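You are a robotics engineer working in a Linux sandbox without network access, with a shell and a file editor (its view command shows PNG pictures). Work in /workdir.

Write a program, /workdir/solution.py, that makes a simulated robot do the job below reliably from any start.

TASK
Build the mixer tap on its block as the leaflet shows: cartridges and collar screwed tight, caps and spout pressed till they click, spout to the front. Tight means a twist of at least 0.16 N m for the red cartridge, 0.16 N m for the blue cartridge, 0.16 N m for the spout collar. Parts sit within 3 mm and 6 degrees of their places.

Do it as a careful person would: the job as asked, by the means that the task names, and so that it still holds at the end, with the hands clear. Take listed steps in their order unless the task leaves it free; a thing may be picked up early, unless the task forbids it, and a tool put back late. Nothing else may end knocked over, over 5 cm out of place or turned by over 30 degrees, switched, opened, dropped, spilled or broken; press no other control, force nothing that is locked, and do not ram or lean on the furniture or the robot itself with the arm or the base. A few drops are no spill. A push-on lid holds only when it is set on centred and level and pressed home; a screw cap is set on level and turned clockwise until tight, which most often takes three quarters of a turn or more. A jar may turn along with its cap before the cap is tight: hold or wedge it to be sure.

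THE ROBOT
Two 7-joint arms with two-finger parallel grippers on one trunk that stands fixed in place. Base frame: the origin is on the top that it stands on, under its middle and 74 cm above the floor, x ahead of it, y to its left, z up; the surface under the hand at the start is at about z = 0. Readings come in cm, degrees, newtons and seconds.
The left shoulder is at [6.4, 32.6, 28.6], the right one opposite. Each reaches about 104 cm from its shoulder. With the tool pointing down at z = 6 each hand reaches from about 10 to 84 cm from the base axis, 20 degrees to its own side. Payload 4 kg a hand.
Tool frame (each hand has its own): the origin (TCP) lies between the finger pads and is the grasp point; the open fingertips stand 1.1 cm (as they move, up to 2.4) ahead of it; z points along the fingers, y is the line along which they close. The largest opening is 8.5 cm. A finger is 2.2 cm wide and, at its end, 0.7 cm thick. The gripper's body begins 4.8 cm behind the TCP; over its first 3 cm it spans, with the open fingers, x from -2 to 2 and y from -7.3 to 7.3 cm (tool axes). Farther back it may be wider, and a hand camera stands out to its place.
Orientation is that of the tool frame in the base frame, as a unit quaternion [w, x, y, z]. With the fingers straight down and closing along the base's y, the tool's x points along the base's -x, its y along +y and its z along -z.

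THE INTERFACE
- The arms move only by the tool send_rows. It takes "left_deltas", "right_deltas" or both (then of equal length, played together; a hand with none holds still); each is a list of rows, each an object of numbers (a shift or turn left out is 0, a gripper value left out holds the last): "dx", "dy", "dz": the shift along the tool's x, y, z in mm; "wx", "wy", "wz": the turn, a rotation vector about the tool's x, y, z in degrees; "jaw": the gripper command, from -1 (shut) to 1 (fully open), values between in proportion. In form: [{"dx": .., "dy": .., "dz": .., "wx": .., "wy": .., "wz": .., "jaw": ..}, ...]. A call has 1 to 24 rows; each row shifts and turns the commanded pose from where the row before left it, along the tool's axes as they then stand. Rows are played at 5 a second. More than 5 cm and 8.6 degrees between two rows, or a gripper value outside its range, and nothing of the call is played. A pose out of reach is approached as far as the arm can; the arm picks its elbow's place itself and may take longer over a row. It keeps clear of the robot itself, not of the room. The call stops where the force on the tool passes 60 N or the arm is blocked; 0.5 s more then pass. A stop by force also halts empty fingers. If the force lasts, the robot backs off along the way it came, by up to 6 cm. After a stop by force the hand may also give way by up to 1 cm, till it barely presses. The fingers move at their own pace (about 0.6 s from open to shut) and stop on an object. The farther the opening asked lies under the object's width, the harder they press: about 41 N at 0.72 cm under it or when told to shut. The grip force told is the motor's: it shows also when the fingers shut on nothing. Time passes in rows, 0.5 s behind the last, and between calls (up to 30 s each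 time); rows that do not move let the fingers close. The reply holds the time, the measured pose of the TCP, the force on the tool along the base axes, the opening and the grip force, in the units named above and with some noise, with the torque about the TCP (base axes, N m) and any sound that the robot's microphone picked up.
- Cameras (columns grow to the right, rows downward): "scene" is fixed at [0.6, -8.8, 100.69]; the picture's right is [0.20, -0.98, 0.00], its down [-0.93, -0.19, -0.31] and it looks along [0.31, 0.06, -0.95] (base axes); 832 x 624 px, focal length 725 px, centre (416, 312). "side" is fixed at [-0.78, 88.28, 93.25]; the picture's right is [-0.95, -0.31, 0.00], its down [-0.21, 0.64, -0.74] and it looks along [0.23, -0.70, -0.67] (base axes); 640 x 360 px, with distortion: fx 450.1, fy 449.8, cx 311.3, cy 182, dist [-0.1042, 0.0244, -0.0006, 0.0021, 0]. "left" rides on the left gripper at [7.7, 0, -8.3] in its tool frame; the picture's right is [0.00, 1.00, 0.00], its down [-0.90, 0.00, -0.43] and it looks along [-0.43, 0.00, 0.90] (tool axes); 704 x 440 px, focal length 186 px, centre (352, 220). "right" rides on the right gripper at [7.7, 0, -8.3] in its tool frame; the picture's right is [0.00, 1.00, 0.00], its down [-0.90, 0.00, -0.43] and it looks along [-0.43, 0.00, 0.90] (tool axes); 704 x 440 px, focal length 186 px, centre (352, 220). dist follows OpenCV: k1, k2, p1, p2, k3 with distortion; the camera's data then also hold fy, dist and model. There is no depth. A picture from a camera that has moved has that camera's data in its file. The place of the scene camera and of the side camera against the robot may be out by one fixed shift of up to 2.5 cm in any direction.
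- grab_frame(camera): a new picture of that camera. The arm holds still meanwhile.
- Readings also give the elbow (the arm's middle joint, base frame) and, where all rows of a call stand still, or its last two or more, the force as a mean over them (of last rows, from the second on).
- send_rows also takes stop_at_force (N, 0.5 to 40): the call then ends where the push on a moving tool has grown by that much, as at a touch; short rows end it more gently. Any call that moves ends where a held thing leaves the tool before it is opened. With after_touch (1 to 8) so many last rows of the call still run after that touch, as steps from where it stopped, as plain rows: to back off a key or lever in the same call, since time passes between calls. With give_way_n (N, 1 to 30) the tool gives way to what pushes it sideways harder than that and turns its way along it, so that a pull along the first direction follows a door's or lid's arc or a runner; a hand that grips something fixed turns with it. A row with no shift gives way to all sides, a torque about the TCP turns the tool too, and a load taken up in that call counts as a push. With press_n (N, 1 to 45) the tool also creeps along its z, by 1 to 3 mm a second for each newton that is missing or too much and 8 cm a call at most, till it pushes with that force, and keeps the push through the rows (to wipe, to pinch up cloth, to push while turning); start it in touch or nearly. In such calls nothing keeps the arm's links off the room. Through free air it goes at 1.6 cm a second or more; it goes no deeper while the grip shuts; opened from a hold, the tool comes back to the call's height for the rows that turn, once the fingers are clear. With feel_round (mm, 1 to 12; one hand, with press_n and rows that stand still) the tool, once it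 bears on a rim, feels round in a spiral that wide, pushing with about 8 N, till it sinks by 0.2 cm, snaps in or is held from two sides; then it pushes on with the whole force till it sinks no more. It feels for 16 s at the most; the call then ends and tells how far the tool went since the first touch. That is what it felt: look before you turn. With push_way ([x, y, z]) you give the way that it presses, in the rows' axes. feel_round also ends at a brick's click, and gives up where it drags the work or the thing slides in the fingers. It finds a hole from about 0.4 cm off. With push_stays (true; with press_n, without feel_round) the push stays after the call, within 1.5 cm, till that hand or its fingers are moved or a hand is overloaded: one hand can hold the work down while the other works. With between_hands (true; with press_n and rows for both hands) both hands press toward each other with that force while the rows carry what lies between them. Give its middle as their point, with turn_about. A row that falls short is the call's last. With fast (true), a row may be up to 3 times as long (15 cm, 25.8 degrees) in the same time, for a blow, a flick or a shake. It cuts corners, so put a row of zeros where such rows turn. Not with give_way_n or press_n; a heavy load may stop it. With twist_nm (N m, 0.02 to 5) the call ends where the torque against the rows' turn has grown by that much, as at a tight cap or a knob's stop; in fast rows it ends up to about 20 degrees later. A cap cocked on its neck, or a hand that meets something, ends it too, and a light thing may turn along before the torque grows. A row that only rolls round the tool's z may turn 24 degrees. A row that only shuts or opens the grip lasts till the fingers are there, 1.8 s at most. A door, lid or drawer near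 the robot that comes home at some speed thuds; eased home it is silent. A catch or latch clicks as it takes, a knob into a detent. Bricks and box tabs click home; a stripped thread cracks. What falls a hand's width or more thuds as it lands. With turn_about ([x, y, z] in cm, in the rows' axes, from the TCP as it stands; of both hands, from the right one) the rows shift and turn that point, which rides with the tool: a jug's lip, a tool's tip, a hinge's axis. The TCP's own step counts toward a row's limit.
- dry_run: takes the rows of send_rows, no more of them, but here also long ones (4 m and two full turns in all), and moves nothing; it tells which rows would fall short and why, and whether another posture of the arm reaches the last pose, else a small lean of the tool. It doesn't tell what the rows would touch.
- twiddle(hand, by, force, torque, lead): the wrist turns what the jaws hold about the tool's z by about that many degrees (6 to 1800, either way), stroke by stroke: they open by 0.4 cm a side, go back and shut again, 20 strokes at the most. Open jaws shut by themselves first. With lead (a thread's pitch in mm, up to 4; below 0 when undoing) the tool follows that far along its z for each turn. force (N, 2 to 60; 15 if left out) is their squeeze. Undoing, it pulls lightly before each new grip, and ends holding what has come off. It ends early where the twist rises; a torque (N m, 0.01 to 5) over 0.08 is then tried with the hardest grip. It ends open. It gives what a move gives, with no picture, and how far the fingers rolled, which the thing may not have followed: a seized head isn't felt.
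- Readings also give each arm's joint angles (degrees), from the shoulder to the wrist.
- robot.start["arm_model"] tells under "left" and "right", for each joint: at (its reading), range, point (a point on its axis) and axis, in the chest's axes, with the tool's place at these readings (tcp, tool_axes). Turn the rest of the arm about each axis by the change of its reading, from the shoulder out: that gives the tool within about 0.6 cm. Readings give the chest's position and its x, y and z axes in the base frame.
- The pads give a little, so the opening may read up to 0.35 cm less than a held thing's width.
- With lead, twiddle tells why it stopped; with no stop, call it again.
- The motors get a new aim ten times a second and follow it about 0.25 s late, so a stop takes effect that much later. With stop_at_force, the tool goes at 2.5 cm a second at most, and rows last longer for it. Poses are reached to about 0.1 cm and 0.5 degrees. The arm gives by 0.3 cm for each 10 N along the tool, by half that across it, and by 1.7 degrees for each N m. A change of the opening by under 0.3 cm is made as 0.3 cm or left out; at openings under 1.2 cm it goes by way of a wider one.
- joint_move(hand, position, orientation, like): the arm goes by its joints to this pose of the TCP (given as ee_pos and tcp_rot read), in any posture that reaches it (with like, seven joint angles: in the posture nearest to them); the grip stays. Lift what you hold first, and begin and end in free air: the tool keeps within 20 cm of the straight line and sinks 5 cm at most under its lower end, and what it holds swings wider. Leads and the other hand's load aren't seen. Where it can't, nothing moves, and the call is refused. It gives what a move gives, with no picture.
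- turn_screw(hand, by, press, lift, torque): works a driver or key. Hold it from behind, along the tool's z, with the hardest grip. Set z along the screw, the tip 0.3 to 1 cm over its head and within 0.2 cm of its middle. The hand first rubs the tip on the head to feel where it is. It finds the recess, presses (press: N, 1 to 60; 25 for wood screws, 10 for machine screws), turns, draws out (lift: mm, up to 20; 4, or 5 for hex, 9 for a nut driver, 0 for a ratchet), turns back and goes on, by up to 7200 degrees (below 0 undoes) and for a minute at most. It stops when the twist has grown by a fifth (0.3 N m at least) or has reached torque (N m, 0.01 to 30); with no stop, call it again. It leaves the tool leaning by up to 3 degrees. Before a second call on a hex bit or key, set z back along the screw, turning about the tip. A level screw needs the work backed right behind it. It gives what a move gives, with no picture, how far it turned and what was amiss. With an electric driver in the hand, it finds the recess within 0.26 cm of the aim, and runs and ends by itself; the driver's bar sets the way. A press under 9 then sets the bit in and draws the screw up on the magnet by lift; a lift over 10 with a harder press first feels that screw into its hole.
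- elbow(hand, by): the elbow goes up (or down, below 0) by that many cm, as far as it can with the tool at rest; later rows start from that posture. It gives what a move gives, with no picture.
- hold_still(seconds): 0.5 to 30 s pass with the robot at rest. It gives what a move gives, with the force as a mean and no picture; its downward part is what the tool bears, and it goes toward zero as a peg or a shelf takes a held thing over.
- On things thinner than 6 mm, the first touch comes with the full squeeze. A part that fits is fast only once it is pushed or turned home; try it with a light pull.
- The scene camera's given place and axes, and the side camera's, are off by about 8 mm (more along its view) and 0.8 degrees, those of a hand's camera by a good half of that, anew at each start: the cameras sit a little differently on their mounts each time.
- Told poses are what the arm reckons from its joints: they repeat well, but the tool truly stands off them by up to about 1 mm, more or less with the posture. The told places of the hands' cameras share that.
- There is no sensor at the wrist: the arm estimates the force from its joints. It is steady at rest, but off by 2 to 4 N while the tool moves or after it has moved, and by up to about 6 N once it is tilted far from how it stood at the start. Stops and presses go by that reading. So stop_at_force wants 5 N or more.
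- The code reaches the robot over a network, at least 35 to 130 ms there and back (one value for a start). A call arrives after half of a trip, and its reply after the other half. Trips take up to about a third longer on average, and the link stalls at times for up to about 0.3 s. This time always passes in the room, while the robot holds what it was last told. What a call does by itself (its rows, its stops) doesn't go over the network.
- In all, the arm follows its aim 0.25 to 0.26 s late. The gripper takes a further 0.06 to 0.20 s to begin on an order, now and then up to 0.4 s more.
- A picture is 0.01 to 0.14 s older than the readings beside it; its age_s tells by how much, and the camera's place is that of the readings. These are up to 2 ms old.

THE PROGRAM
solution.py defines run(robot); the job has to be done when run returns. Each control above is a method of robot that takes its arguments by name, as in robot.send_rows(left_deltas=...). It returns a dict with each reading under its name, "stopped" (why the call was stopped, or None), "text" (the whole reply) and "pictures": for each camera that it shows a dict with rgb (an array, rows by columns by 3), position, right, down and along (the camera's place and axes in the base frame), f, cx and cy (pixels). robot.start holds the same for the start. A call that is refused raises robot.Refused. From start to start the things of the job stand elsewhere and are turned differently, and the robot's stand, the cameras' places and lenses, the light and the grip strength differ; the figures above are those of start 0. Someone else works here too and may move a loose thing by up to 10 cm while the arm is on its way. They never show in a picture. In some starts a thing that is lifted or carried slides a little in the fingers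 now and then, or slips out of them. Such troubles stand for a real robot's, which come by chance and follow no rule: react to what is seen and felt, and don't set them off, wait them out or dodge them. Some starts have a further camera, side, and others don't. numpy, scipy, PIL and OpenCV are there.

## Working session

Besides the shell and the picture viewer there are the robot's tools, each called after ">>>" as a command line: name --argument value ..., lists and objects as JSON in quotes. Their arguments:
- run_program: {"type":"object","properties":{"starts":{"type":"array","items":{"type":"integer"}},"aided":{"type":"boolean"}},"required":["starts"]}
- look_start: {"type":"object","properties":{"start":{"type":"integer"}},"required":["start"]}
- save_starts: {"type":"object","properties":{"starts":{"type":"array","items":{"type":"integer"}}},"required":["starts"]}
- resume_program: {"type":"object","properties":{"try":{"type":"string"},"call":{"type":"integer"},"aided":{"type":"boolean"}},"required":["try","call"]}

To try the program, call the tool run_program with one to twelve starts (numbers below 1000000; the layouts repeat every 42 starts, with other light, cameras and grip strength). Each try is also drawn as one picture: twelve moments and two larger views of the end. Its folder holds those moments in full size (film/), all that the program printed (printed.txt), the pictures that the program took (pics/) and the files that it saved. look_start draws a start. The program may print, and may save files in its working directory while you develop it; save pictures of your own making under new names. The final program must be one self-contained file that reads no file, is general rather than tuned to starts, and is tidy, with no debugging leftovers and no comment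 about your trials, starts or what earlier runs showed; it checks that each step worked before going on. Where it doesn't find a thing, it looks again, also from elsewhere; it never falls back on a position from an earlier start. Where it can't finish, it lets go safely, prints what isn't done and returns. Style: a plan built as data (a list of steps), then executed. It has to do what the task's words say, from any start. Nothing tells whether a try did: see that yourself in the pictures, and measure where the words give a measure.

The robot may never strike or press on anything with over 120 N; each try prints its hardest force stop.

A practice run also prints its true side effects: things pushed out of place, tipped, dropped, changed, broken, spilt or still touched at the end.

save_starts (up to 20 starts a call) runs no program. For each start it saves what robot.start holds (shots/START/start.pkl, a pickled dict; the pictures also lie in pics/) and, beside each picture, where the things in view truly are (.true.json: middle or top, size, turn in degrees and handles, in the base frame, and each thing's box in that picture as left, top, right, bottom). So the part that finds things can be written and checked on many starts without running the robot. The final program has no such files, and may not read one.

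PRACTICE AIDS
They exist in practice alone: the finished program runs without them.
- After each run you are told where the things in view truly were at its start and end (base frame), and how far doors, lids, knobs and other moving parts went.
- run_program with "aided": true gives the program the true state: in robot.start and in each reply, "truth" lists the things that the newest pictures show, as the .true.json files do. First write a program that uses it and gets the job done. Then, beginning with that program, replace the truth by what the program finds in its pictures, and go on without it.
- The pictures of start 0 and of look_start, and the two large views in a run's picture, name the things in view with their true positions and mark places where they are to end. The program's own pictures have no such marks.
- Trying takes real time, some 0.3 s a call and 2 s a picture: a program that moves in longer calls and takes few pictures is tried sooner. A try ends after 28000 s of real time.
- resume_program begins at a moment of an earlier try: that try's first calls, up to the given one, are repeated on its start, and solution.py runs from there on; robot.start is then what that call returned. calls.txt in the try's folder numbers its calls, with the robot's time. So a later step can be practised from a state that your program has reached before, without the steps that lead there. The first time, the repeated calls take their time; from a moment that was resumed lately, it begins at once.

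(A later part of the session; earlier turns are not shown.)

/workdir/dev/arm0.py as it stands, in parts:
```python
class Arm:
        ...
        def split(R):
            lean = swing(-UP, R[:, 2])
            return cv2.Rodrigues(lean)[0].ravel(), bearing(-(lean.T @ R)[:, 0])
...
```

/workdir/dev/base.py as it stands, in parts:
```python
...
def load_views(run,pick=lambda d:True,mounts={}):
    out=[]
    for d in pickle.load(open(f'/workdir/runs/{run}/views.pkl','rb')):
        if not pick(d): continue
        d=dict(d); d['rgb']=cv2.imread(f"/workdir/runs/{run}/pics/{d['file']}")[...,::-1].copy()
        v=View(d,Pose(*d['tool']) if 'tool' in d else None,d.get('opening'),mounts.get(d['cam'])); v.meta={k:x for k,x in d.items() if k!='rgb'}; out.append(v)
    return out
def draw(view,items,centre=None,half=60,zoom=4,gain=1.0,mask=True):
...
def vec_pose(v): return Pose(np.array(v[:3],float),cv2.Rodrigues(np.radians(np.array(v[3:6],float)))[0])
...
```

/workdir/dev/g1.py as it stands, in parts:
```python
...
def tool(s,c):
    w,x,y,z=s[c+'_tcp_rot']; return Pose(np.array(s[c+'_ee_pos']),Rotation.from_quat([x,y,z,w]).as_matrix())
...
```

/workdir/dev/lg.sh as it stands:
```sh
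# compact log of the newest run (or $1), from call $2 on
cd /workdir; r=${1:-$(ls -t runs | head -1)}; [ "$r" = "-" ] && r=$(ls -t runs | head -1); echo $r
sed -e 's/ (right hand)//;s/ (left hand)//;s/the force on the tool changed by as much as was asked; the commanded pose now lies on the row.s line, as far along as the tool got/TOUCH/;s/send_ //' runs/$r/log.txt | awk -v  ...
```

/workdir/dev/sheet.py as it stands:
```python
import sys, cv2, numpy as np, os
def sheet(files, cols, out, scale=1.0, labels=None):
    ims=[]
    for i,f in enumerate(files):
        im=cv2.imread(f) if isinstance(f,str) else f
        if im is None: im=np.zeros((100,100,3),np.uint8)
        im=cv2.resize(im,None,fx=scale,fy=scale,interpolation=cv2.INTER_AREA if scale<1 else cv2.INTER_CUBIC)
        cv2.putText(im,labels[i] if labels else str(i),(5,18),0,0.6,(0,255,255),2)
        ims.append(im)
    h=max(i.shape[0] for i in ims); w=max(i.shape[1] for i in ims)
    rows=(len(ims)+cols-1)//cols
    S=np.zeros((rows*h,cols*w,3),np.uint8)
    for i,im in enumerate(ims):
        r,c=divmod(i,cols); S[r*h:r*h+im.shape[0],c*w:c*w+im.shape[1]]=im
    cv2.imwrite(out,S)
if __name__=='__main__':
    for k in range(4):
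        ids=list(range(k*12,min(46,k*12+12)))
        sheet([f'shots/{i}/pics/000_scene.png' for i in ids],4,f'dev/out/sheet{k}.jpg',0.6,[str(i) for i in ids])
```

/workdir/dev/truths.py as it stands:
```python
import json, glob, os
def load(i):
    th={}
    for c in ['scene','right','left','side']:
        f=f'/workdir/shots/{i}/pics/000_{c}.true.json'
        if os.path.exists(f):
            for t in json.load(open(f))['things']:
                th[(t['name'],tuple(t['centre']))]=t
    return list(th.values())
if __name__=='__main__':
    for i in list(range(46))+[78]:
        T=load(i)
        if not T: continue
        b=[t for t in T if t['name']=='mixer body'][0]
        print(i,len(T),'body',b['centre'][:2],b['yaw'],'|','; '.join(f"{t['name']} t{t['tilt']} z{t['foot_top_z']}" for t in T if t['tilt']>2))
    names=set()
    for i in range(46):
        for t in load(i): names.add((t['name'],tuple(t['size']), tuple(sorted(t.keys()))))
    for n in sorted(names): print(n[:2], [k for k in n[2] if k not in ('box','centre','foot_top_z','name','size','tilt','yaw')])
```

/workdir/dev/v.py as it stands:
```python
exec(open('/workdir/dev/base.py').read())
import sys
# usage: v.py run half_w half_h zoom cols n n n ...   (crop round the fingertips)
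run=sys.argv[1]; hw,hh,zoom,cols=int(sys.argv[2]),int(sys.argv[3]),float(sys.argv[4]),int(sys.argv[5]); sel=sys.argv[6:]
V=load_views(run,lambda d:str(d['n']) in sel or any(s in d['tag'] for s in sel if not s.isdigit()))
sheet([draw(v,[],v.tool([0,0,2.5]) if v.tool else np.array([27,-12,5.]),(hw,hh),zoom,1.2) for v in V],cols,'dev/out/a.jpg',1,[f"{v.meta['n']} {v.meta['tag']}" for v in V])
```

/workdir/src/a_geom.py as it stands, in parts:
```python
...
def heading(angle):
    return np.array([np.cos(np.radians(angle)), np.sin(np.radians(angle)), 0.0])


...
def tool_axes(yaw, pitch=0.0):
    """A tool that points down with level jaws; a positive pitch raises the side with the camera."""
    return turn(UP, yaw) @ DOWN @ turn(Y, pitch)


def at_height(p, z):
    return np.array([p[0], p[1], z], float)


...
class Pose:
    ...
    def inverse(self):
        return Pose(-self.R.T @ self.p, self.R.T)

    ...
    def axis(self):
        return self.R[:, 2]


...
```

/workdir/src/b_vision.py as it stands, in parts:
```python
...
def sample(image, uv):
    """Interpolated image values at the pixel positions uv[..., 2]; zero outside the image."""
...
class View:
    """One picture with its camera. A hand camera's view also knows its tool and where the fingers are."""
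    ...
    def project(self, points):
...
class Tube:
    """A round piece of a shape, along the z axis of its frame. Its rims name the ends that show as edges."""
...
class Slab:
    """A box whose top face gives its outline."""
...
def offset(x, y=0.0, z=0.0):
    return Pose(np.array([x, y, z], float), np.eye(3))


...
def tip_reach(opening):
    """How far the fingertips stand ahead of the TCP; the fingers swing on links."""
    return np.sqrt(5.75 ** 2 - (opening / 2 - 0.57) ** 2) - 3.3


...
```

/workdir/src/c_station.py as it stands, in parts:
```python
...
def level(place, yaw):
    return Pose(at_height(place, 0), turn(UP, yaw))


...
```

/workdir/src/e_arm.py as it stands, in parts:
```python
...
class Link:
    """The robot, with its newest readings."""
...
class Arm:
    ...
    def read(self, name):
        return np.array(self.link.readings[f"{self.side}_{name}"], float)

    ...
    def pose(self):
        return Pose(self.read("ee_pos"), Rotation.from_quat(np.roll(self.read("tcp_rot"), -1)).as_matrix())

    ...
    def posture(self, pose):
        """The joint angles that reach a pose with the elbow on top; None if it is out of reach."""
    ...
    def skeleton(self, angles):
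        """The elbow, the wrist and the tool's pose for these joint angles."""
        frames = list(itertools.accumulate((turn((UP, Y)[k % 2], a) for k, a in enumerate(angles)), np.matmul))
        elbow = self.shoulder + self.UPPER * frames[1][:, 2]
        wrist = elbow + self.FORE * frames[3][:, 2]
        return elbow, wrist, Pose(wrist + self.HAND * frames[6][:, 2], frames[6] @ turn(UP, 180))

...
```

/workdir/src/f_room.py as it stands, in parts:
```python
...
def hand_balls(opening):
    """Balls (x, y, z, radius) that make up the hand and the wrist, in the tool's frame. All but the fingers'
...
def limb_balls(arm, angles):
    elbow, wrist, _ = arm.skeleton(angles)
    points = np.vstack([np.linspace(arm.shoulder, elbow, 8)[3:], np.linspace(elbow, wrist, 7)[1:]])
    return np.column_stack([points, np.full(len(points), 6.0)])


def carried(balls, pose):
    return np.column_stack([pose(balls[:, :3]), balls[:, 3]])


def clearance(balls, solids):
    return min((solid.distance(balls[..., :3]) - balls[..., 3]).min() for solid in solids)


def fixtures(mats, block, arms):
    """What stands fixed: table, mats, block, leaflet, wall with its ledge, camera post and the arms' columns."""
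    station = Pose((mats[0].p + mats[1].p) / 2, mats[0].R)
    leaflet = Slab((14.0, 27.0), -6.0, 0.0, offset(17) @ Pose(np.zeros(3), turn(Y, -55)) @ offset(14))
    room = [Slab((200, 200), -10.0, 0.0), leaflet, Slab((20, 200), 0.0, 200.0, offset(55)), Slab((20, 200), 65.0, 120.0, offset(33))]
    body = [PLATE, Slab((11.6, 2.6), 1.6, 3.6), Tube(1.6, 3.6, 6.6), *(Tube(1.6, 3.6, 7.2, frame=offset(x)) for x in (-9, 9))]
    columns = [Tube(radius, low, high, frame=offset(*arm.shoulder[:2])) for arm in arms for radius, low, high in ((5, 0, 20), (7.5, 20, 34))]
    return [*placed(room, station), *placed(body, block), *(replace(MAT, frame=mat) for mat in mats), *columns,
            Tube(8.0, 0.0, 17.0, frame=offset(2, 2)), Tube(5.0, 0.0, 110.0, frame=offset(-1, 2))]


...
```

>>> run_program --starts '[0]' --aided true

```text
start 0: the program ran to its end; ended at 143 s after 62 calls; force stops 0; side effects: none; picture: runs/010_start0/film.png
truly, at the start (base frame, cm): mixer body middle [27.3, -12.0, 3.6], turned -176.0 degrees; inlet filter middle [20.8, 23.4, 0.6], turned 156.0 degrees; valve seal middle [49.2, 21.9, 1.5], turned 45.0 degrees; chrome shroud middle [40.6, 28.2, 3.8], turned 54.0 degrees; cross handle middle [40.6, 17.4, 1.9], turned 2.0 degrees; inlet filter middle [24.2, -40.5, 1.6], turned 151.0 degrees; valve seal middle [41.7, -35.5, 1.5], turned 10.0 degrees; chrome shroud middle [25.8, -34.9, 3.8], turned 56.0 degrees; cross handle middle [42.7, -29.1, 1.9], turned 47.0 degrees; spout seal middle [25.5, 24.8, 1.5], turned -18.0 degrees; spout bush middle [33.8, 34.6, 0.8], turned 177.0 degrees; red cartridge middle [32.3, 18.4, 4.0], turned 84.0 degrees; red index cap middle [27.8, 31.5, 1.7], turned -113.0 degrees; blue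 cartridge middle [27.6, -29.4, 4.0], turned 84.0 degrees; blue index cap middle [19.1, -41.2, 1.7], turned -15.0 degrees; spout collar middle [47.8, 26.9, 2.0], turned 84.0 degrees
truly, at the end (base frame, cm): mixer body middle [27.3, -12.0, 3.6], turned -176.0 degrees; inlet filter middle [20.7, 23.6, 0.6], turned 153.0 degrees; valve seal middle [36.3, -11.3, 6.7], turned 0.0 degrees; chrome shroud middle [40.5, 28.1, 3.8], turned 54.0 degrees; cross handle middle [40.6, 17.3, 1.9], turned 3.0 degrees; inlet filter middle [24.2, -40.5, 1.6], turned 151.0 degrees; valve seal middle [41.7, -35.5, 1.5], turned 10.0 degrees; chrome shroud middle [25.8, -34.9, 3.8], turned 56.0 degrees; cross handle middle [42.7, -29.1, 1.9], turned 47.0 degrees; spout seal middle [25.5, 24.5, 1.5], turned -17.0 degrees; spout bush middle [33.8, 34.6, 0.8], turned 177.0 degrees; red cartridge middle [36.0, -11.5, 10.2], turned -116.0 degrees; red index cap middle [27.8, 31.4, 1.7], turned -113.0 degrees; blue cartridge middle [27.6, -29.4, 4.0], turned 84.0 degrees; blue index cap middle [19.1, -41.2, 1.7], turned -15.0 degrees; spout collar middle [47.7, 26.9, 2.0], turned 85.0 degrees
```

```bash
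cd /workdir; sh dev/lg.sh - 0 ' pic \|Tz [-0-9.]* o [0-9.]* [0-9]* $'
```

```text
010_start0
1 r joint  t 7.7 [19.5, -61.95, 25.99] F [0.2, -0.2, 0.9] Tz -0.09 o 8.53 0 q [-61   5   4 111   0  64   1] 
2 l joint  t 17.2 [19.5, 61.99, 26.05] F [-0.1, -0.4, -0.3] Tz 0.02 o 8.53 0 q [-59   5   7 111   0  64   1] 
best 4.1 clear 0.42 (15, -16)
5 l joint  t 23.5 [21.31, 23.36, 23.01] F [-0.4, 0.4, 2.1] Tz -0.06 o 3.49 0 q [  1   1 -24 124  -4  71 -14] 
best 0.1 clear 0.65 120
14 l joint  t 33.9 [36.49, -11.84, 22.92] F [-0.3, 0.5, -0.3] Tz 0.0 o 1.58 0 q [56 49 -1 48  2 99  3] 
    inlet filter [20.7, 23.6, 0.6] tilt 0 yaw 153.0
    inlet filter [24.2, -40.5, 1.6] tilt 0 yaw 151.0
    inlet filter [20.7, 23.6, 0.6] tilt 0 yaw 153.0
    inlet filter [24.2, -40.5, 1.6] tilt 0 yaw 151.0
best 0.0 clear 0.46 (120, 0)
24 l joint  t 47.0 [49.18, 21.87, 23.04] F [0.8, 0.7, -0.5] Tz -0.16 o 3.53 0 q [15 23  1 92  0 65  1] 
best 0.1 clear 0.44 120
33 l joint  t 56.1 [36.24, -11.38, 23.0] F [-2.0, 1.1, 0.7] Tz -0.1 o 1.84 6 q [55 34 -1 73  1 73  4] 
    valve seal [36.2, -11.2, 9.2] tilt 0 yaw 1.0
    valve seal [41.7, -35.5, 1.5] tilt 0 yaw 10.0
36 l {'stop_at_force': 6} t 61.2 [36.38, -11.49, 9.57] F [1.1, 0.9, -0.3] Tz -0.08 o 1.84 7 stopped in row 15: TOUCH
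    valve seal [36.3, -11.4, 7.1] tilt 27 yaw 5.0
    valve seal [41.7, -35.5, 1.5] tilt 0 yaw 10.0
best 0.1 clear 1.35 (60, 0)
43 l joint  t 68.6 [32.33, 18.37, 23.02] F [-0.8, 0.0, -1.4] Tz -0.2 o 4.68 0 q [ 30   4   2 117   0  58   8] 
best 0.1 clear 1.41 120
52 l joint  t 77.5 [36.22, -11.4, 22.98] F [-1.3, -2.0, 0.5] Tz -0.05 o 2.99 20 q [54 34 -3 73  2 73  3] 
    red cartridge [36.4, -11.5, 11.7] tilt 0 yaw 64.0
55 l {'stop_at_force': 7} t 81.8 [36.27, -11.41, 10.75] F [-0.9, 0.0, 0.9] Tz -0.15 o 2.99 19 stopped in row 13: TOUCH
    red cartridge [36.5, -11.7, 10.3] tilt 8 yaw 63.0
57 l twidd {'by': 180, 'force': 25, 'torque': 0.2, 'lead': 2} t 91.2 [35.95, -11.56, 10.72] F [-0.1, 0.2, 0.0] Tz -0.05 o 4.46 0  fingers rolled: 180.0 strokes: 2
[-29.8  52.8 -50.8  82.2  42.7  65.4 152.6]
    red cartridge [35.9, -11.7, 10.2] tilt 3 yaw -116.0
59 l twidd {'by': 180, 'force': 25, 'torque': 0.2, 'lead': 2} t 116.9 [35.97, -11.48, 10.94] F [-0.4, -1.5, 0.3] Tz -0.08 o 4.54 0  fingers rolled: 180.0 strokes: 3
[-29.2  52.9 -51.7  82.4  43.1  65.6 152.7]
    red cartridge [35.9, -11.5, 10.2] tilt 2 yaw 63.0
61 l twidd {'by': 180, 'force': 25, 'torque': 0.2, 'lead': 2} t 142.6 [36.12, -11.39, 11.07] F [0.3, 0.9, -1.6] Tz -0.03 o 4.54 0  fingers rolled: 180.0 strokes: 3
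[-28.8  52.9 -52.2  82.4  43.5  65.9 152.9]
    red cartridge [36.0, -11.5, 10.2] tilt 2 yaw -116.0
```

```bash
cd /workdir; sed -n '7,13p' runs/010_start0/log.txt | cut -c1-200; sed -n '44,50p' runs/010_start0/log.txt | cut -c1-200; cat > dev/w.py <<'E'
exec(open('/workdir/dev/base.py').read())
import sys
# usage: w.py run x,y,z half zoom cols n n n ...   (crop round a point)
run=sys.argv[1]; P=np.array(eval(sys.argv[2]),float); hw,zoom,cols=int(sys.argv[3]),float(sys.argv[4]),int(sys.argv[5]); sel=sys.argv[6:]
V=load_views(run,lambda d:str(d['n']) in sel or any(s in d['tag'] for s in sel if not s.isdigit()))
sheet([draw(v,[],P,hw,zoom,1.3,False) for v in V],cols,'dev/out/a.jpg',1,[f"{v.meta['n']} {v.meta['tag']}" for v in V])
E
python3 dev/v.py 010_start0 60 50 3 5 7 10 35 40 48 54 56 58 62; cp dev/out/a.jpg dev/out/b.jpg;  python3 dev/w.py 010_start0 36.3,-11.4,7.2 30 5 4 22 40
```

```text
6 l send_  t 25.0 [21.3, 23.26, 8.08] F [-0.4, 0.5, -0.2] Tz -0.04 o 3.49 0 
7 pic over inlet filter 010_left.png
8 l send_  t 26.4 [21.27, 23.37, 3.45] F [1.3, -0.1, 11.8] Tz -0.09 o 3.53 2 
9 l send_  t 27.4 [21.19, 23.42, 3.58] F [-1.3, 2.6, 15.3] Tz 0.07 o 1.66 1 
10 pic grip inlet filter 013_left.png
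11 l send_  t 28.4 [21.32, 23.32, 7.13] F [0.1, 0.8, 0.1] Tz -0.05 o 1.58 0 
12 pic held inlet filter 015_left.png
    valve seal [36.2, -11.2, 9.2] tilt 0 yaw 1.0
    valve seal [41.7, -35.5, 1.5] tilt 0 yaw 10.0
36 l send_ {'stop_at_force': 6} t 61.2 [36.38, -11.49, 9.57] F [1.1, 0.9, -0.3] Tz -0.08 o 1.84 7 stopped in row 15 (left hand): the force on the tool changed by as much as was asked; the commanded po
37 l send_  t 62.2 [36.25, -11.38, 9.54] F [-1.0, 0.2, 0.0] Tz 0.02 o 2.99 0 
38 l send_  t 63.0 [36.24, -11.37, 12.58] F [-0.3, 0.6, -0.6] Tz -0.14 o 2.99 0 
39 l send_  t 63.9 [33.2, -5.99, 11.96] F [1.2, -2.1, 1.3] Tz -0.13 o 2.99 0 
40 pic check 049_left.png
```

View /workdir/dev/out/b.jpg

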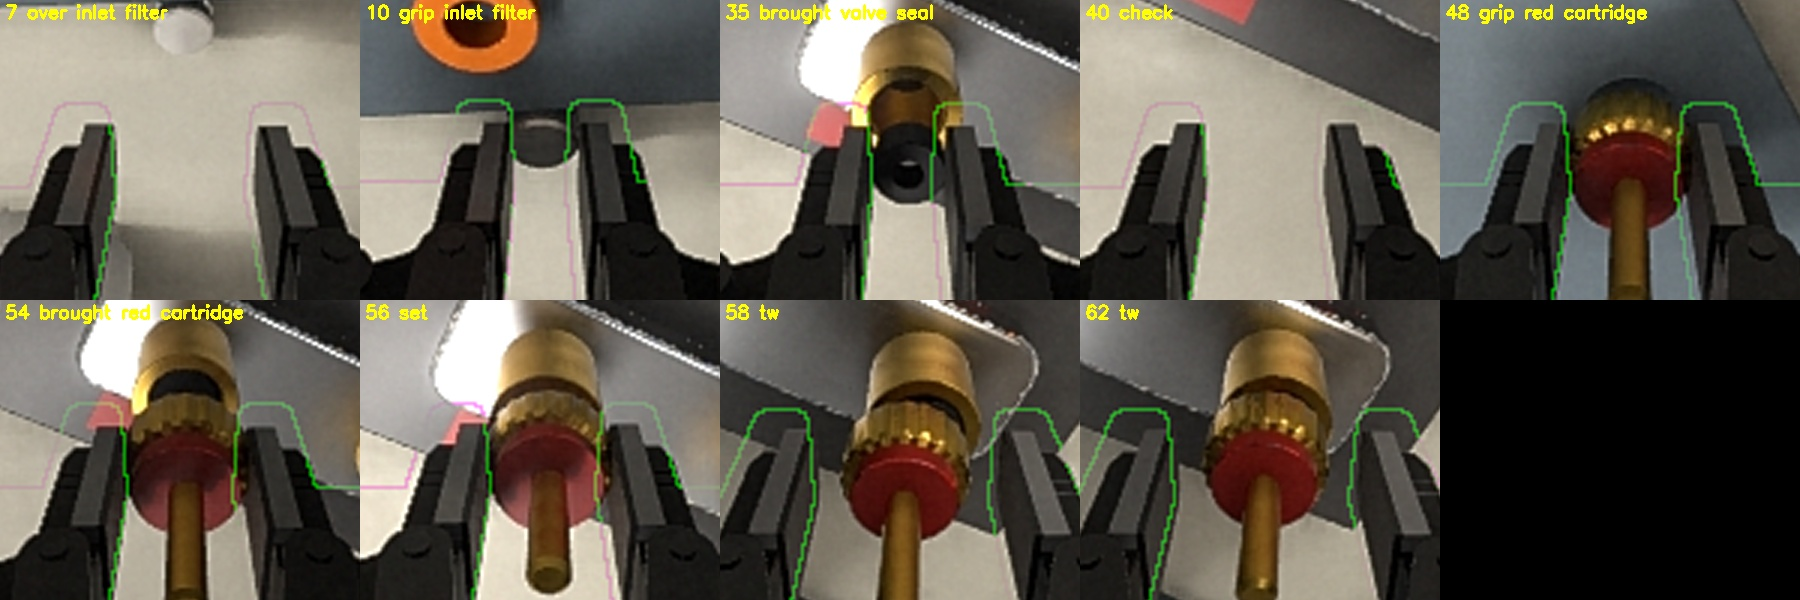

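View /workdir/dev/out/a.jpg

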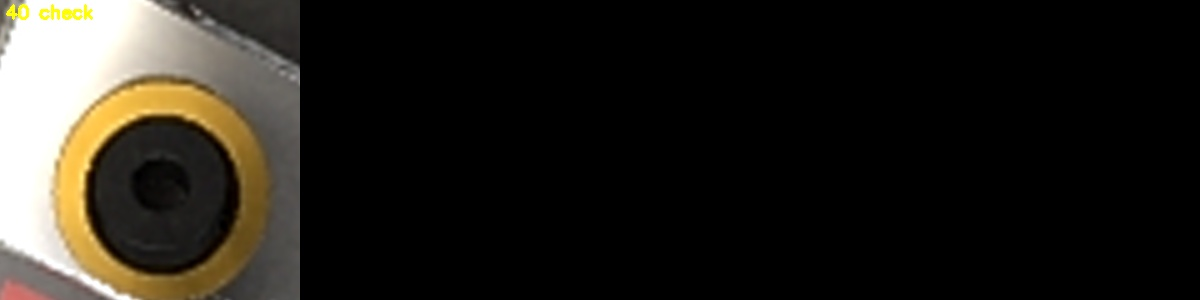

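```bash
cd /workdir; cat > dev/f1.py <<'E'
exec(open('/workdir/dev/base.py').read())
M=pickle.load(open('dev/mounts2.pkl','rb'))
mounts={c:vec_pose(M['006_start0',c][3:9]) for c in('left','right')}
print({k:v[3:9] for k,v in M.items()})
V=load_views('008_start0',lambda d:d['n'] in(7,13,19),mounts)+load_views('010_start0',lambda d:d['n'] in(7,22),mounts)+load_views('006_start0',lambda d:d['n'] in(9,),mounts)
ims=[]
for v in V:
    half,tip=v.opening/2,tip_reach(v.opening); c=v.tool([0,half*(v.opening>5),0.5]); z=6; im=draw(v,[],c,(52,45),z,2.0,False); o=np.round(v.project(c)).astype(int)-[52,45]
    for s in(-1,1):
        for p in itertools.product((-1.1,1.1),(s*half,s*(half+.75)),(tip,tip-3.75)):
            q=(v.project(v.tool(p))-o+.5)*z-.5; cv2.circle(im,(int(q[0]),int(q[1])),2,(0,255,0) if p[0]>0 else (255,0,255),-1)
    ims.append(im)
sheet(ims,3,'dev/out/a.jpg',1,[str(v.opening) for v in V])
E
python3 dev/f1.py
```

```text
{('006_start0', 'right'): array([ 0.39, -0.39,  0.32, -0.09, -0.43,  0.14]), ('006_start0', 'left'): array([-0.11, -0.13, -1.23,  0.45, -0.15, -0.24]), ('006_start9', 'left'): array([-0.2 , -0.52,  0.37, -0.5 ,  0.07, -1.46]), ('006_start9', 'right'): array([-0.09,  0.47, -0.16, -0.05, -0.41,  0.01])}
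```

View /workdir/dev/out/a.jpg

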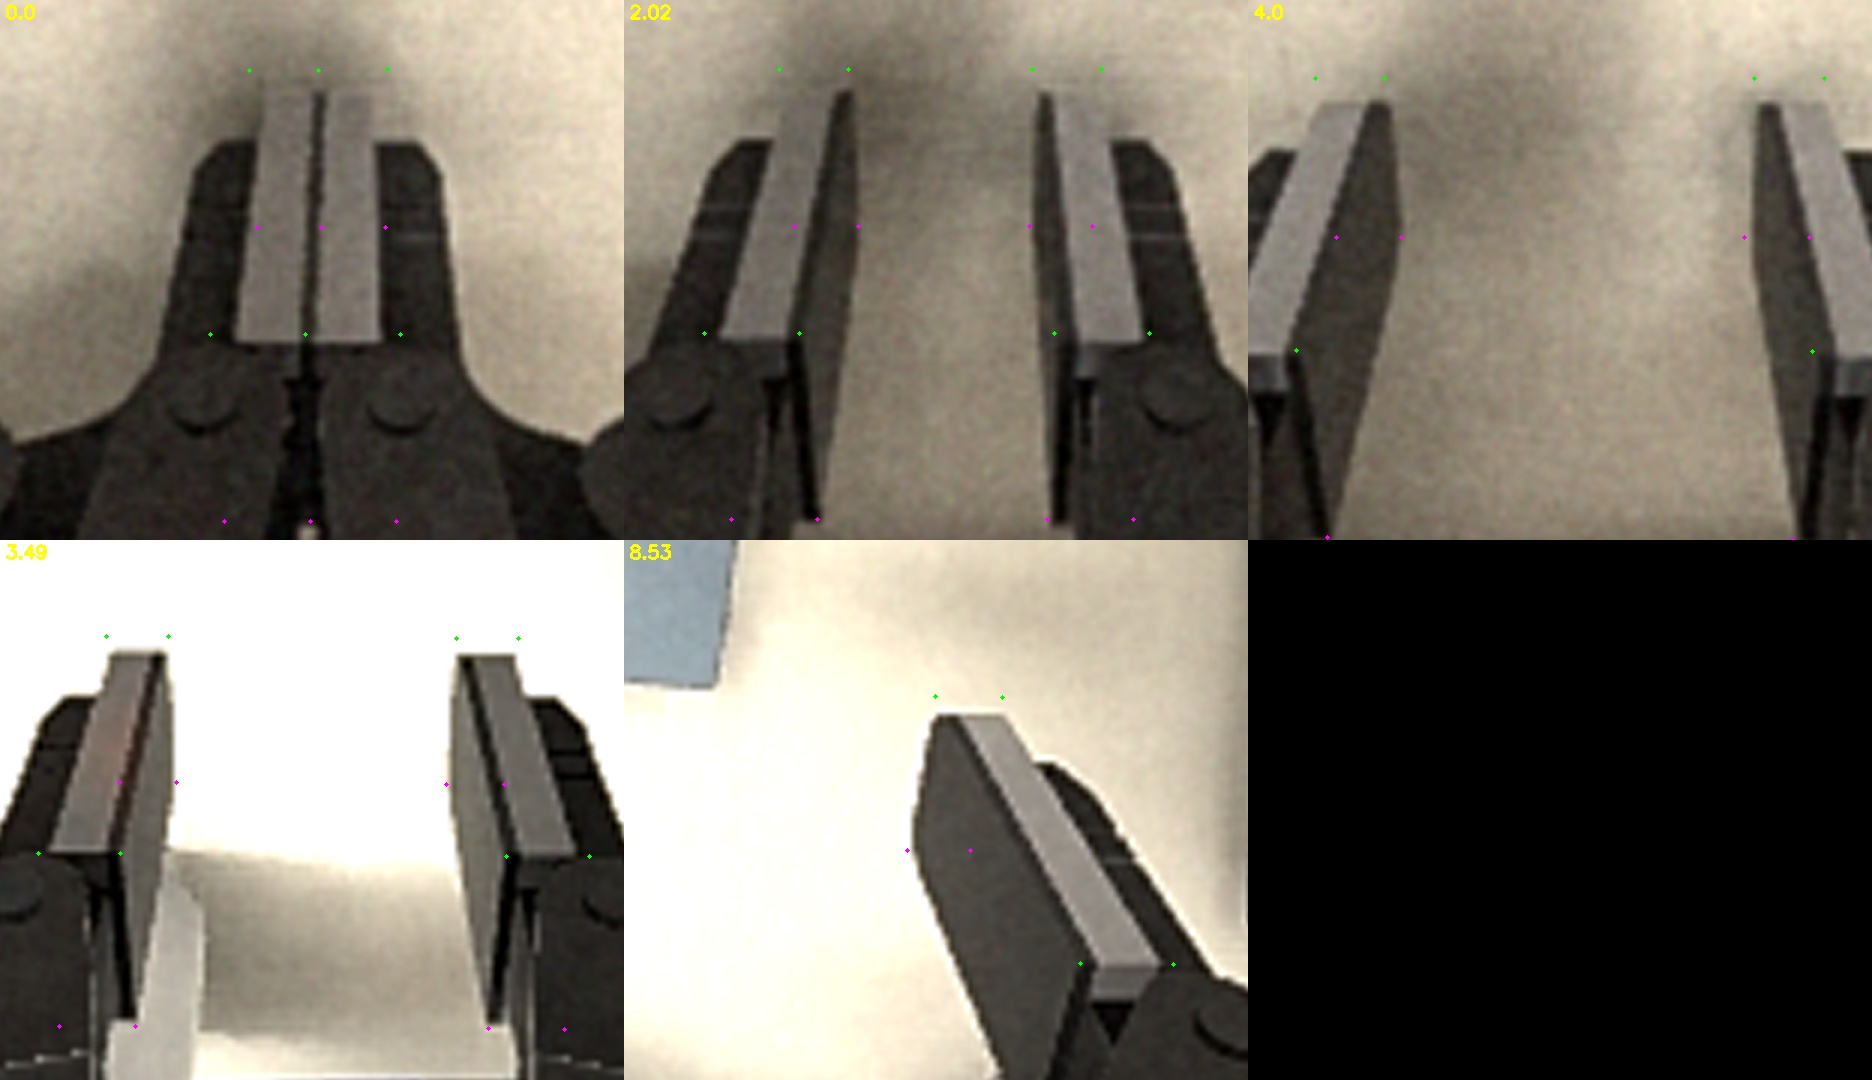

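```bash
cd /workdir; python3 - <<'E'
exec(open('/workdir/dev/t5.py').read().split("if __name__")[0])
sheet([f'shots/{i}/pics/000_scene.png' for i in (3,35)]+[f'shots/{i}/pics/000_side.png' for i in (3,35)],2,'dev/out/a.jpg',1)
for i in (3,35):
    s=pickle.load(open(f'shots/{i}/start.pkl','rb')); print({k:s[k] for k in s if k.endswith(('ee_pos','angles','elbow'))})
A=np.array([[*s['left_ee_pos'],*s['right_ee_pos'],s['left_elbow'][2],s['right_elbow'][2]] for s in (pickle.load(open(f'shots/{i}/start.pkl','rb')) for i in range(46) if i not in(3,35,45))]); print(A.min(0),A.max(0))
E
```

```text
{'left_ee_pos': [37.55, -2.13, 22.76], 'left_joint angles': [54.2, 26.0, 9.5, 88.0, -4.5, 66.4, 136.1], 'left_elbow': [17.29, 18.29, 66.38], 'right_ee_pos': [48.18, -54.41, 31.92], 'right_joint angles': [-0.2, 25.7, 43.3, 76.9, -17.4, 84.0, -137.5], 'right_elbow': [24.6, -33.79, 66.31]}
{'left_ee_pos': [36.44, 25.75, 24.4], 'left_joint angles': [-104.9, -38.6, -77.3, 112.3, -38.2, 80.2, -141.4], 'left_elbow': [11.9, 6.89, 61.1], 'right_ee_pos': [43.12, -45.99, 33.27], 'right_joint angles': [25.9, 16.2, 60.3, 90.2, -14.2, 81.7, -144.5], 'right_elbow': [17.4, -28.39, 68.8]}
[ 37.61   1.59  24.9   31.13 -73.39  24.87  58.09  61.91] [55.85 54.34 35.78 52.55  8.55 35.73 70.4  70.09]
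```

View /workdir/dev/out/a.jpg

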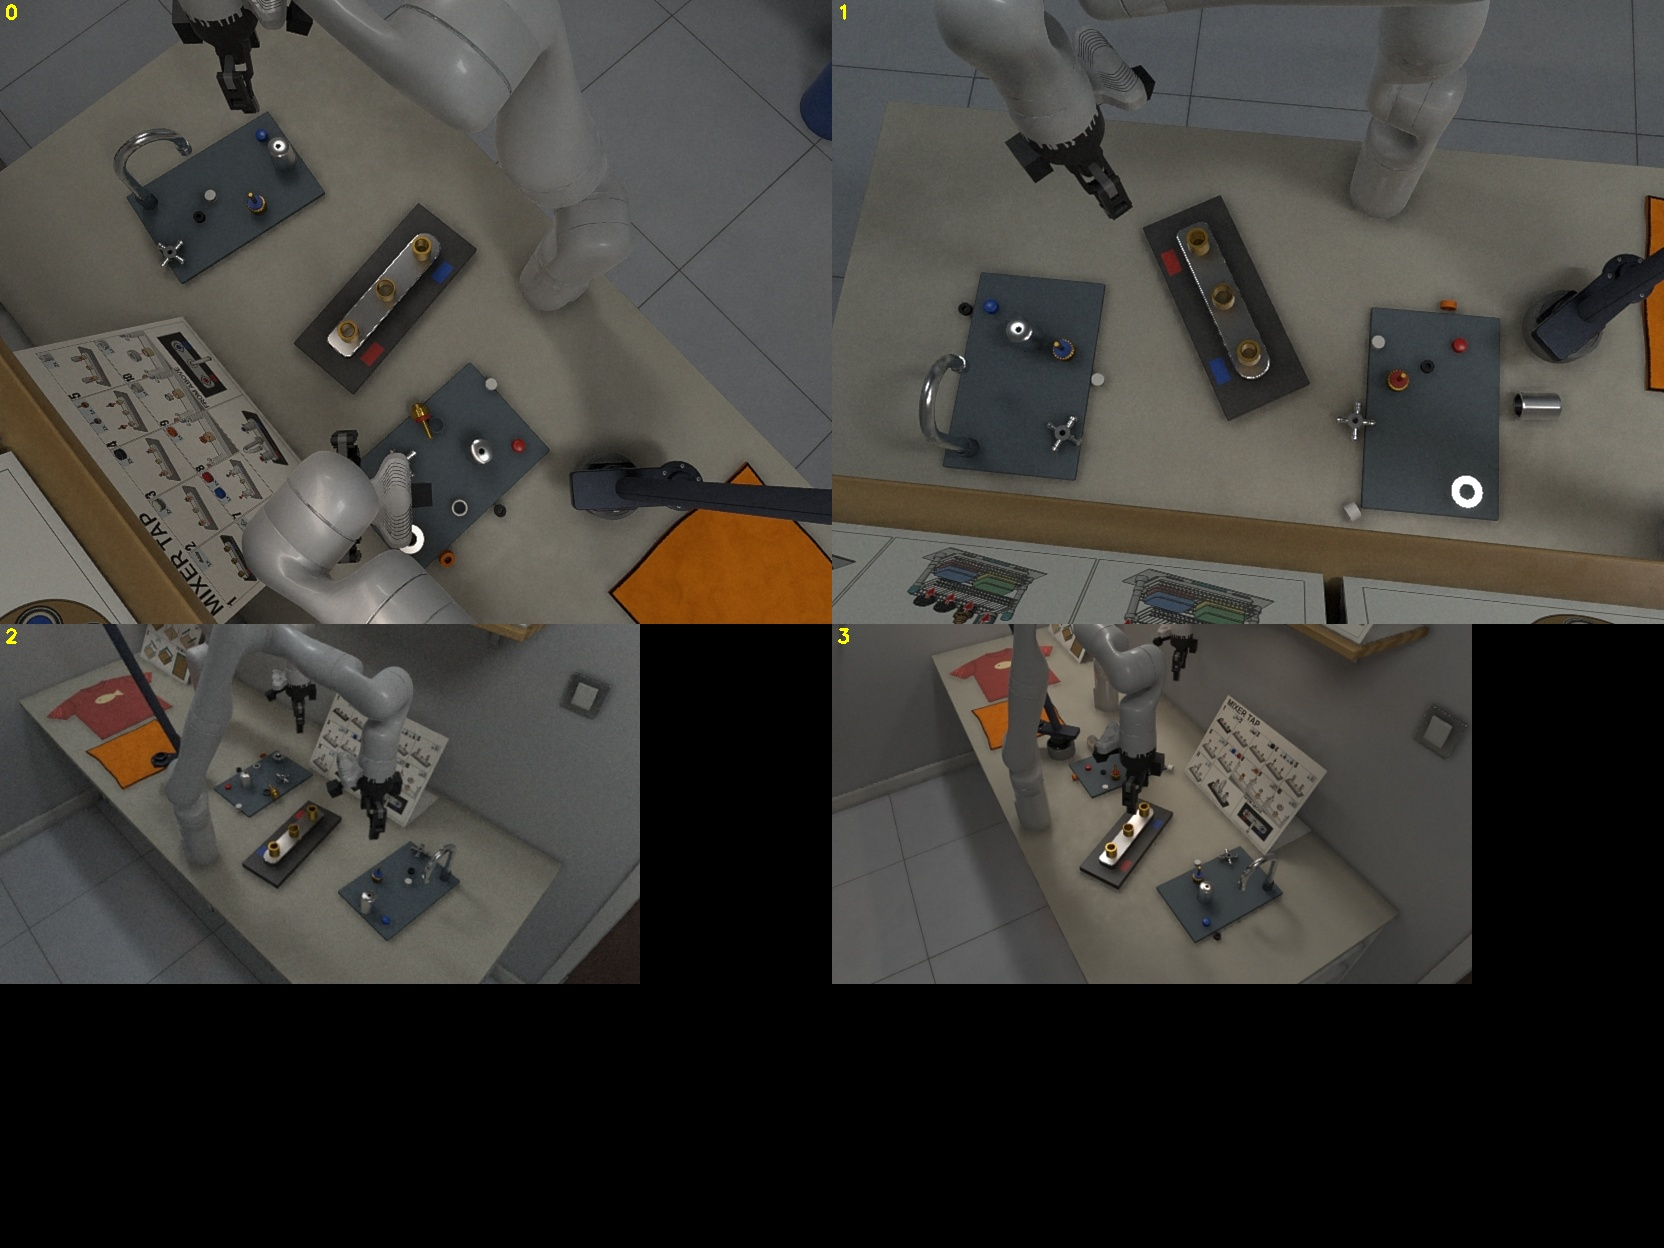

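```bash
cd /workdir; cat > dev/g2.py <<'E'
exec(open('/workdir/dev/t5.py').read().split("if __name__")[0])
M=pickle.load(open('dev/mats.pkl','rb'))
def cam(i,c): return View(pickle.load(open(f'shots/{i}/start.pkl','rb'))['pictures'][c])
def st(i): a,b,y,_=M[i]; return level((a+b)/2,y)
def hit(i,c,uv,z):
    v=cam(i,c); p=least_squares(lambda p:v.project([*p,z])-uv,(v.eye+v.pose.axis*(z-v.eye[2])/v.pose.axis[2])[:2]).x; return st(i).inverse()([*p,z])[:2].round(1)
print('wall',hit(35,'side',(565,288),0),hit(3,'side',(562,237),0),'front',hit(35,'scene',(400,128),0),hit(3,'scene',(620,300),0))
print('leaflet foot',hit(35,'side',(352,155),0),hit(35,'side',(444,228),0),hit(3,'scene',(184,318),0),hit(0,'scene',(333,173),0),hit(0,'scene',(599,221),0))
for z in (24,28,32): print('top',z,hit(35,'side',(396,72),z),hit(35,'side',(494,146),z),hit(3,'scene',(18,353),z))
for z in (60,64,68,72): print('ledge',z,hit(35,'scene',(0,476),z),hit(35,'scene',(831,563),z),hit(3,'scene',(0,340),z),hit(3,'scene',(205,622),z),'side',hit(35,'side',(525,35),z),hit(0,'side',(0,53),z),hit(0,'side',(108,5),z))
ims=[]
for i in range(42):
    if i==36: continue
    v=cam(i,'scene'); g=np.stack(np.broadcast_arrays(np.arange(45,5,-.4)[:,None],np.arange(40,-40,-.4),0.),-1); im=sample(v.rgb[...,::-1].copy(),v.project(st(i)(g)))
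    im[int((45-17)/.4),::3]=(0,255,0); im[::3,[int(13/.4),int(67/.4)]]=(0,255,0); ims.append(np.clip(im*1.3,0,255).astype('u1'))
sheet(ims,7,'dev/out/a.jpg',1.0)
E
python3 dev/g2.py
```

```text
wall [ 34.9 -60.1] [ 44.  -55.9] front [-44.1  -2.1] [-40.9  26.5]
leaflet foot [16.2 13.3] [ 21. -27.] [ 18.5 -17.1] [16.8 22.5] [ 21.1 -19. ]
top 24 [35.4 18.1] [ 35.  -24.5] [ 33.6 -17.1]
top 28 [30.9 13.4] [ 30.6 -27.1] [ 32. -15.]
top 32 [26.4  8.7] [ 26.1 -29.6] [ 30.4 -12.9]
ledge 60 [ 14.6 -21.8] [15.7 31.4] [19.5 -0.1] [18.7 23.9] side [ 27.7 -26.5] [33.3 48.4] [30.2 24.5]
ledge 64 [ 14.6 -19.6] [15.6 29.2] [17.8  2.2] [17.1 23.9] side [ 20.2 -30.9] [23.9 53.4] [21.3 32.4]
ledge 68 [ 14.5 -17.3] [15.4 27.1] [16.1  4.4] [15.5 23.9] side [ 12.7 -35.4] [14.6 58.4] [12.3 40.2]
ledge 72 [ 14.5 -15.1] [15.3 24.9] [14.4  6.6] [13.9 23.9] side [  5.3 -39.8] [ 5.2 63.4] [ 3.3 48.1]
```

View /workdir/dev/out/a.jpg

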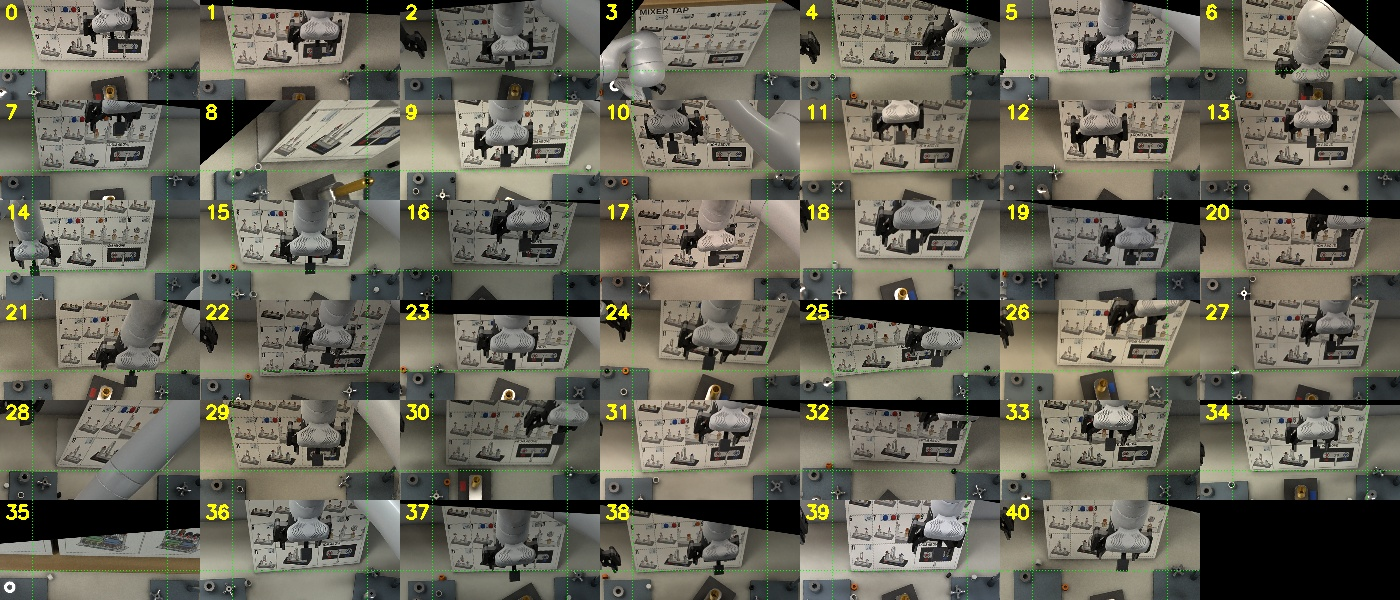

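```bash
cd /workdir; python3 - <<'E'
s=open('src/f_room.py').read()
s=s.replace("Slab((20, 200), 0.0, 200.0, offset(55)), Slab((20, 200), 65.0, 120.0, offset(33))","Slab((20, 200), 0.0, 200.0, offset(57)), Slab((20, 200), 66.0, 120.0, offset(34))")
open('src/f_room.py','w').write(s)
E
cat > dev/s1.py <<'E'
exec(open('/workdir/dev/t5.py').read().split("if __name__")[0])
M=pickle.load(open('dev/mats.pkl','rb'))
for i in list(range(46))+[78]:
    if i not in M: continue
    class Rb: start=pickle.load(open(f'/workdir/shots/{i}/start.pkl','rb'))
    L=Link(Rb); arms=[Arm(L,'left'),Arm(L,'right')]; mats=[level(M[i][k],M[i][2]) for k in(0,1)]
    sol=fixtures(mats,level([27,-10],0),arms); sol=sol[:-6]+sol[-2:]+[Tube(12,0,18,frame=mats[1]@offset(6,-6))]
    out=[]
    for a,sg in zip(arms,(1,-1)):
        q0=a.angles; q1=a.posture(Pose(at_height(a.shoulder+32*heading(sg*65),26),tool_axes(sg*65+180)))
        c=[];tip=[]
        for t in np.linspace(0,1,30):
            q=q0+(q1-q0)*t; T=a.skeleton(q)[2]; c.append(clearance(np.vstack([carried(hand_balls(8.5),T),limb_balls(a,q)]),sol)); tip.append(T.p)
        out.append(f"{q0[[0,1,2,4]].round().astype(int)} c0 {c[0]:.0f} min {min(c):.0f} z {np.min(tip,0)[2]:.0f}")
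    print(i,*out,np.round(Rb.start['pictures']['scene']['position']).astype(int),sep=' | ')
E
python3 dev/s1.py
```

```text
0 | [-136  -46   70   43] c0 7 min 7 z 26 | [  3  23  36 -14] c0 4 min 2 z 26 | [  1  -9 101]
1 | [ 51  22 -86  22] c0 3 min 2 z 26 | [  4  24  35 -14] c0 4 min 3 z 25 | [ -3  -3 101]
2 | [ -5  24 -35  14] c0 4 min 4 z 25 | [-15  20  48 -16] c0 4 min 3 z 25 | [  3 -13 101]
3 | [-54  26  10  -4] c0 1 min -16 z 23 | [  0  26 -43  17] c0 15 min 15 z 26 | [ 29  -8 103]
4 | [ 15  11 -39   7] c0 4 min 3 z 26 | [-10  14  41  -9] c0 2 min 1 z 26 | [  3   0 101]
5 | [ 47  33 -77  34] c0 6 min 6 z 22 | [23 26 18 -8] c0 3 min 1 z 26 | [  6   5 107]
6 | [  5  24  35 -14] c0 3 min 3 z 26 | [50 25 -1  0] c0 6 min -0 z 26 | [ 10  18 109]
7 | [-35  16  61 -14] c0 1 min 1 z 26 | [20 25 21 -9] c0 0 min -1 z 26 | [ -7   8 104]
8 | [-130  -44   79   43] c0 1 min 1 z 26 | [  0  33  53 -27] c0 3 min 1 z 24 | [16 81 37]
9 | [-14  13  47 -10] c0 4 min 4 z 26 | [49 24  2 -1] c0 6 min -2 z 26 | [ -8   9 104]
10 | [-18  16  50 -13] c0 7 min 7 z 26 | [47 38 -1  1] c0 1 min -2 z 26 | [ -7   0 107]
11 | [-24  15  56 -12] c0 2 min 2 z 26 | [29 29 13 -6] c0 4 min 1 z 25 | [-14   4 104]
12 | [-25  16  56 -13] c0 5 min 5 z 26 | [44 21  2 -1] c0 8 min -0 z 26 | [-11   2 101]
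13 | [-30  16  60 -14] c0 1 min 1 z 26 | [ 18  26  24 -11] c0 2 min 1 z 26 | [ -5  -3 106]
14 | [-46  19   1   0] c0 7 min 2 z 26 | [-43  26 -23  10] c0 7 min 7 z 26 | [-25  -9 136]
15 | [ 48  25 -74  24] c0 -1 min -1 z 26 | [33 16 12 -3] c0 6 min 0 z 26 | [ -3   0 104]
16 | [ 23  27 -52  22] c0 3 min 3 z 25 | [-12  18  47 -14] c0 1 min 0 z 26 | [  0  -6 101]
17 | [-31  27  55 -22] c0 2 min 2 z 26 | [33 23 -1  0] c0 2 min -0 z 26 | [  8   7 107]
18 | [  8  14 -36   8] c0 0 min -0 z 26 | [18 10 22 -4] c0 4 min -1 z 26 | [-5  0 98]
19 | [-54  25  72 -25] c0 4 min 4 z 24 | [  0  21  36 -13] c0 4 min 3 z 26 | [  2  -3 105]
20 | [ 35  26 -59  24] c0 4 min 4 z 24 | [ 44  17 -23   6] c0 -1 min -3 z 26 | [  3   3 103]
21 | [-19  19  35 -12] c0 3 min 3 z 26 | [37 15  6 -2] c0 5 min -1 z 26 | [  4   8 107]
22 | [ 52  21 -87  22] c0 -2 min -2 z 26 | [ 13  24  27 -11] c0 3 min 3 z 26 | [  0   2 101]
23 | [-39  17  62 -16] c0 -1 min -1 z 26 | [43 16  0  0] c0 3 min -3 z 26 | [  1   2 104]
24 | [  42   41 -104   40] c0 1 min 0 z 23 | [41 18  4 -1] c0 7 min 3 z 26 | [-5  4 99]
25 | [-29  35  58 -29] c0 -1 min -1 z 26 | [ -5  18  40 -11] c0 0 min -0 z 26 | [  0  -3 107]
26 | [ 22   8 -43   5] c0 4 min 4 z 26 | [ -3  20  39 -12] c0 -0 min -0 z 26 | [-5 13 99]
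27 | [-9 16 27 -8] c0 -2 min -2 z 26 | [  7  25  33 -14] c0 3 min 2 z 25 | [ -9   4 107]
28 | [-38  32  77 -32] c0 3 min 3 z 24 | [39 17  6 -2] c0 3 min -2 z 26 | [-19  82 105]
29 | [-43  13  53 -11] c0 3 min 3 z 26 | [  0  18  37 -11] c0 0 min -1 z 26 | [  4 -11 103]
30 | [ 20  22 -39  15] c0 3 min 3 z 25 | [-17  32  53 -26] c0 4 min 4 z 24 | [  0   6 100]
31 | [-132  -41   68   38] c0 1 min 1 z 26 | [ -1  23  42 -16] c0 0 min 0 z 26 | [ -2  -1 101]
32 | [ 22  25 -51  20] c0 -1 min -1 z 26 | [-22  32  62 -28] c0 -0 min -0 z 26 | [  7  -6 103]
33 | [ 50  18 -64  17] c0 -1 min -1 z 26 | [26 27 15 -7] c0 3 min 1 z 26 | [-4  3 99]
34 | [-132  -44   69   41] c0 6 min 6 z 26 | [  9  25  31 -14] c0 4 min 2 z 25 | [ -4  -3 102]
35 | [105 -39 -77 -38] c0 -2 min -21 z 25 | [ 26  16 -60  14] c0 23 min 23 z 26 | [ 49  -9 109]
37 | [-124  -28   96   29] c0 4 min 4 z 26 | [19 22 20 -8] c0 -1 min -3 z 26 | [  4   2 105]
38 | [ 0  8 31 -4] c0 7 min 7 z 26 | [48 23  0  0] c0 3 min -2 z 26 | [  1  10 105]
39 | [  8  16 -38  10] c0 3 min 3 z 26 | [ -1  22  37 -14] c0 4 min 3 z 25 | [  3  -1 105]
40 | [ 17   7 -35   4] c0 0 min -1 z 26 | [ -5  21  41 -14] c0 4 min 4 z 26 | [-8 -3 97]
41 | [ 46  30 -74  30] c0 2 min 2 z 24 | [35 15  9 -2] c0 5 min 0 z 26 | [ -1   3 102]
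42 | [-117  -24   81   24] c0 8 min 8 z 26 | [18 11 22 -4] c0 4 min -1 z 26 | [  2   6 101]
43 | [ 41  25 -65  23] c0 1 min 1 z 25 | [  0  21  36 -13] c0 4 min 3 z 26 | [ -4   2 100]
44 | [ -1  18 -35  10] c0 -1 min -2 z 26 | [ 38  36 -68  34] c0 1 min 1 z 24 | [ 8 14 97]
45 | [-39  46   1  -1] c0 0 min -22 z 26 | [ -7   2 -21   1] c0 25 min 25 z 26 | [ 35 -55 102]
78 | [ 58  26 -84  26] c0 -3 min -3 z 26 | [  8  20  30 -10] c0 -2 min -3 z 26 | [ 15   1 106]
```

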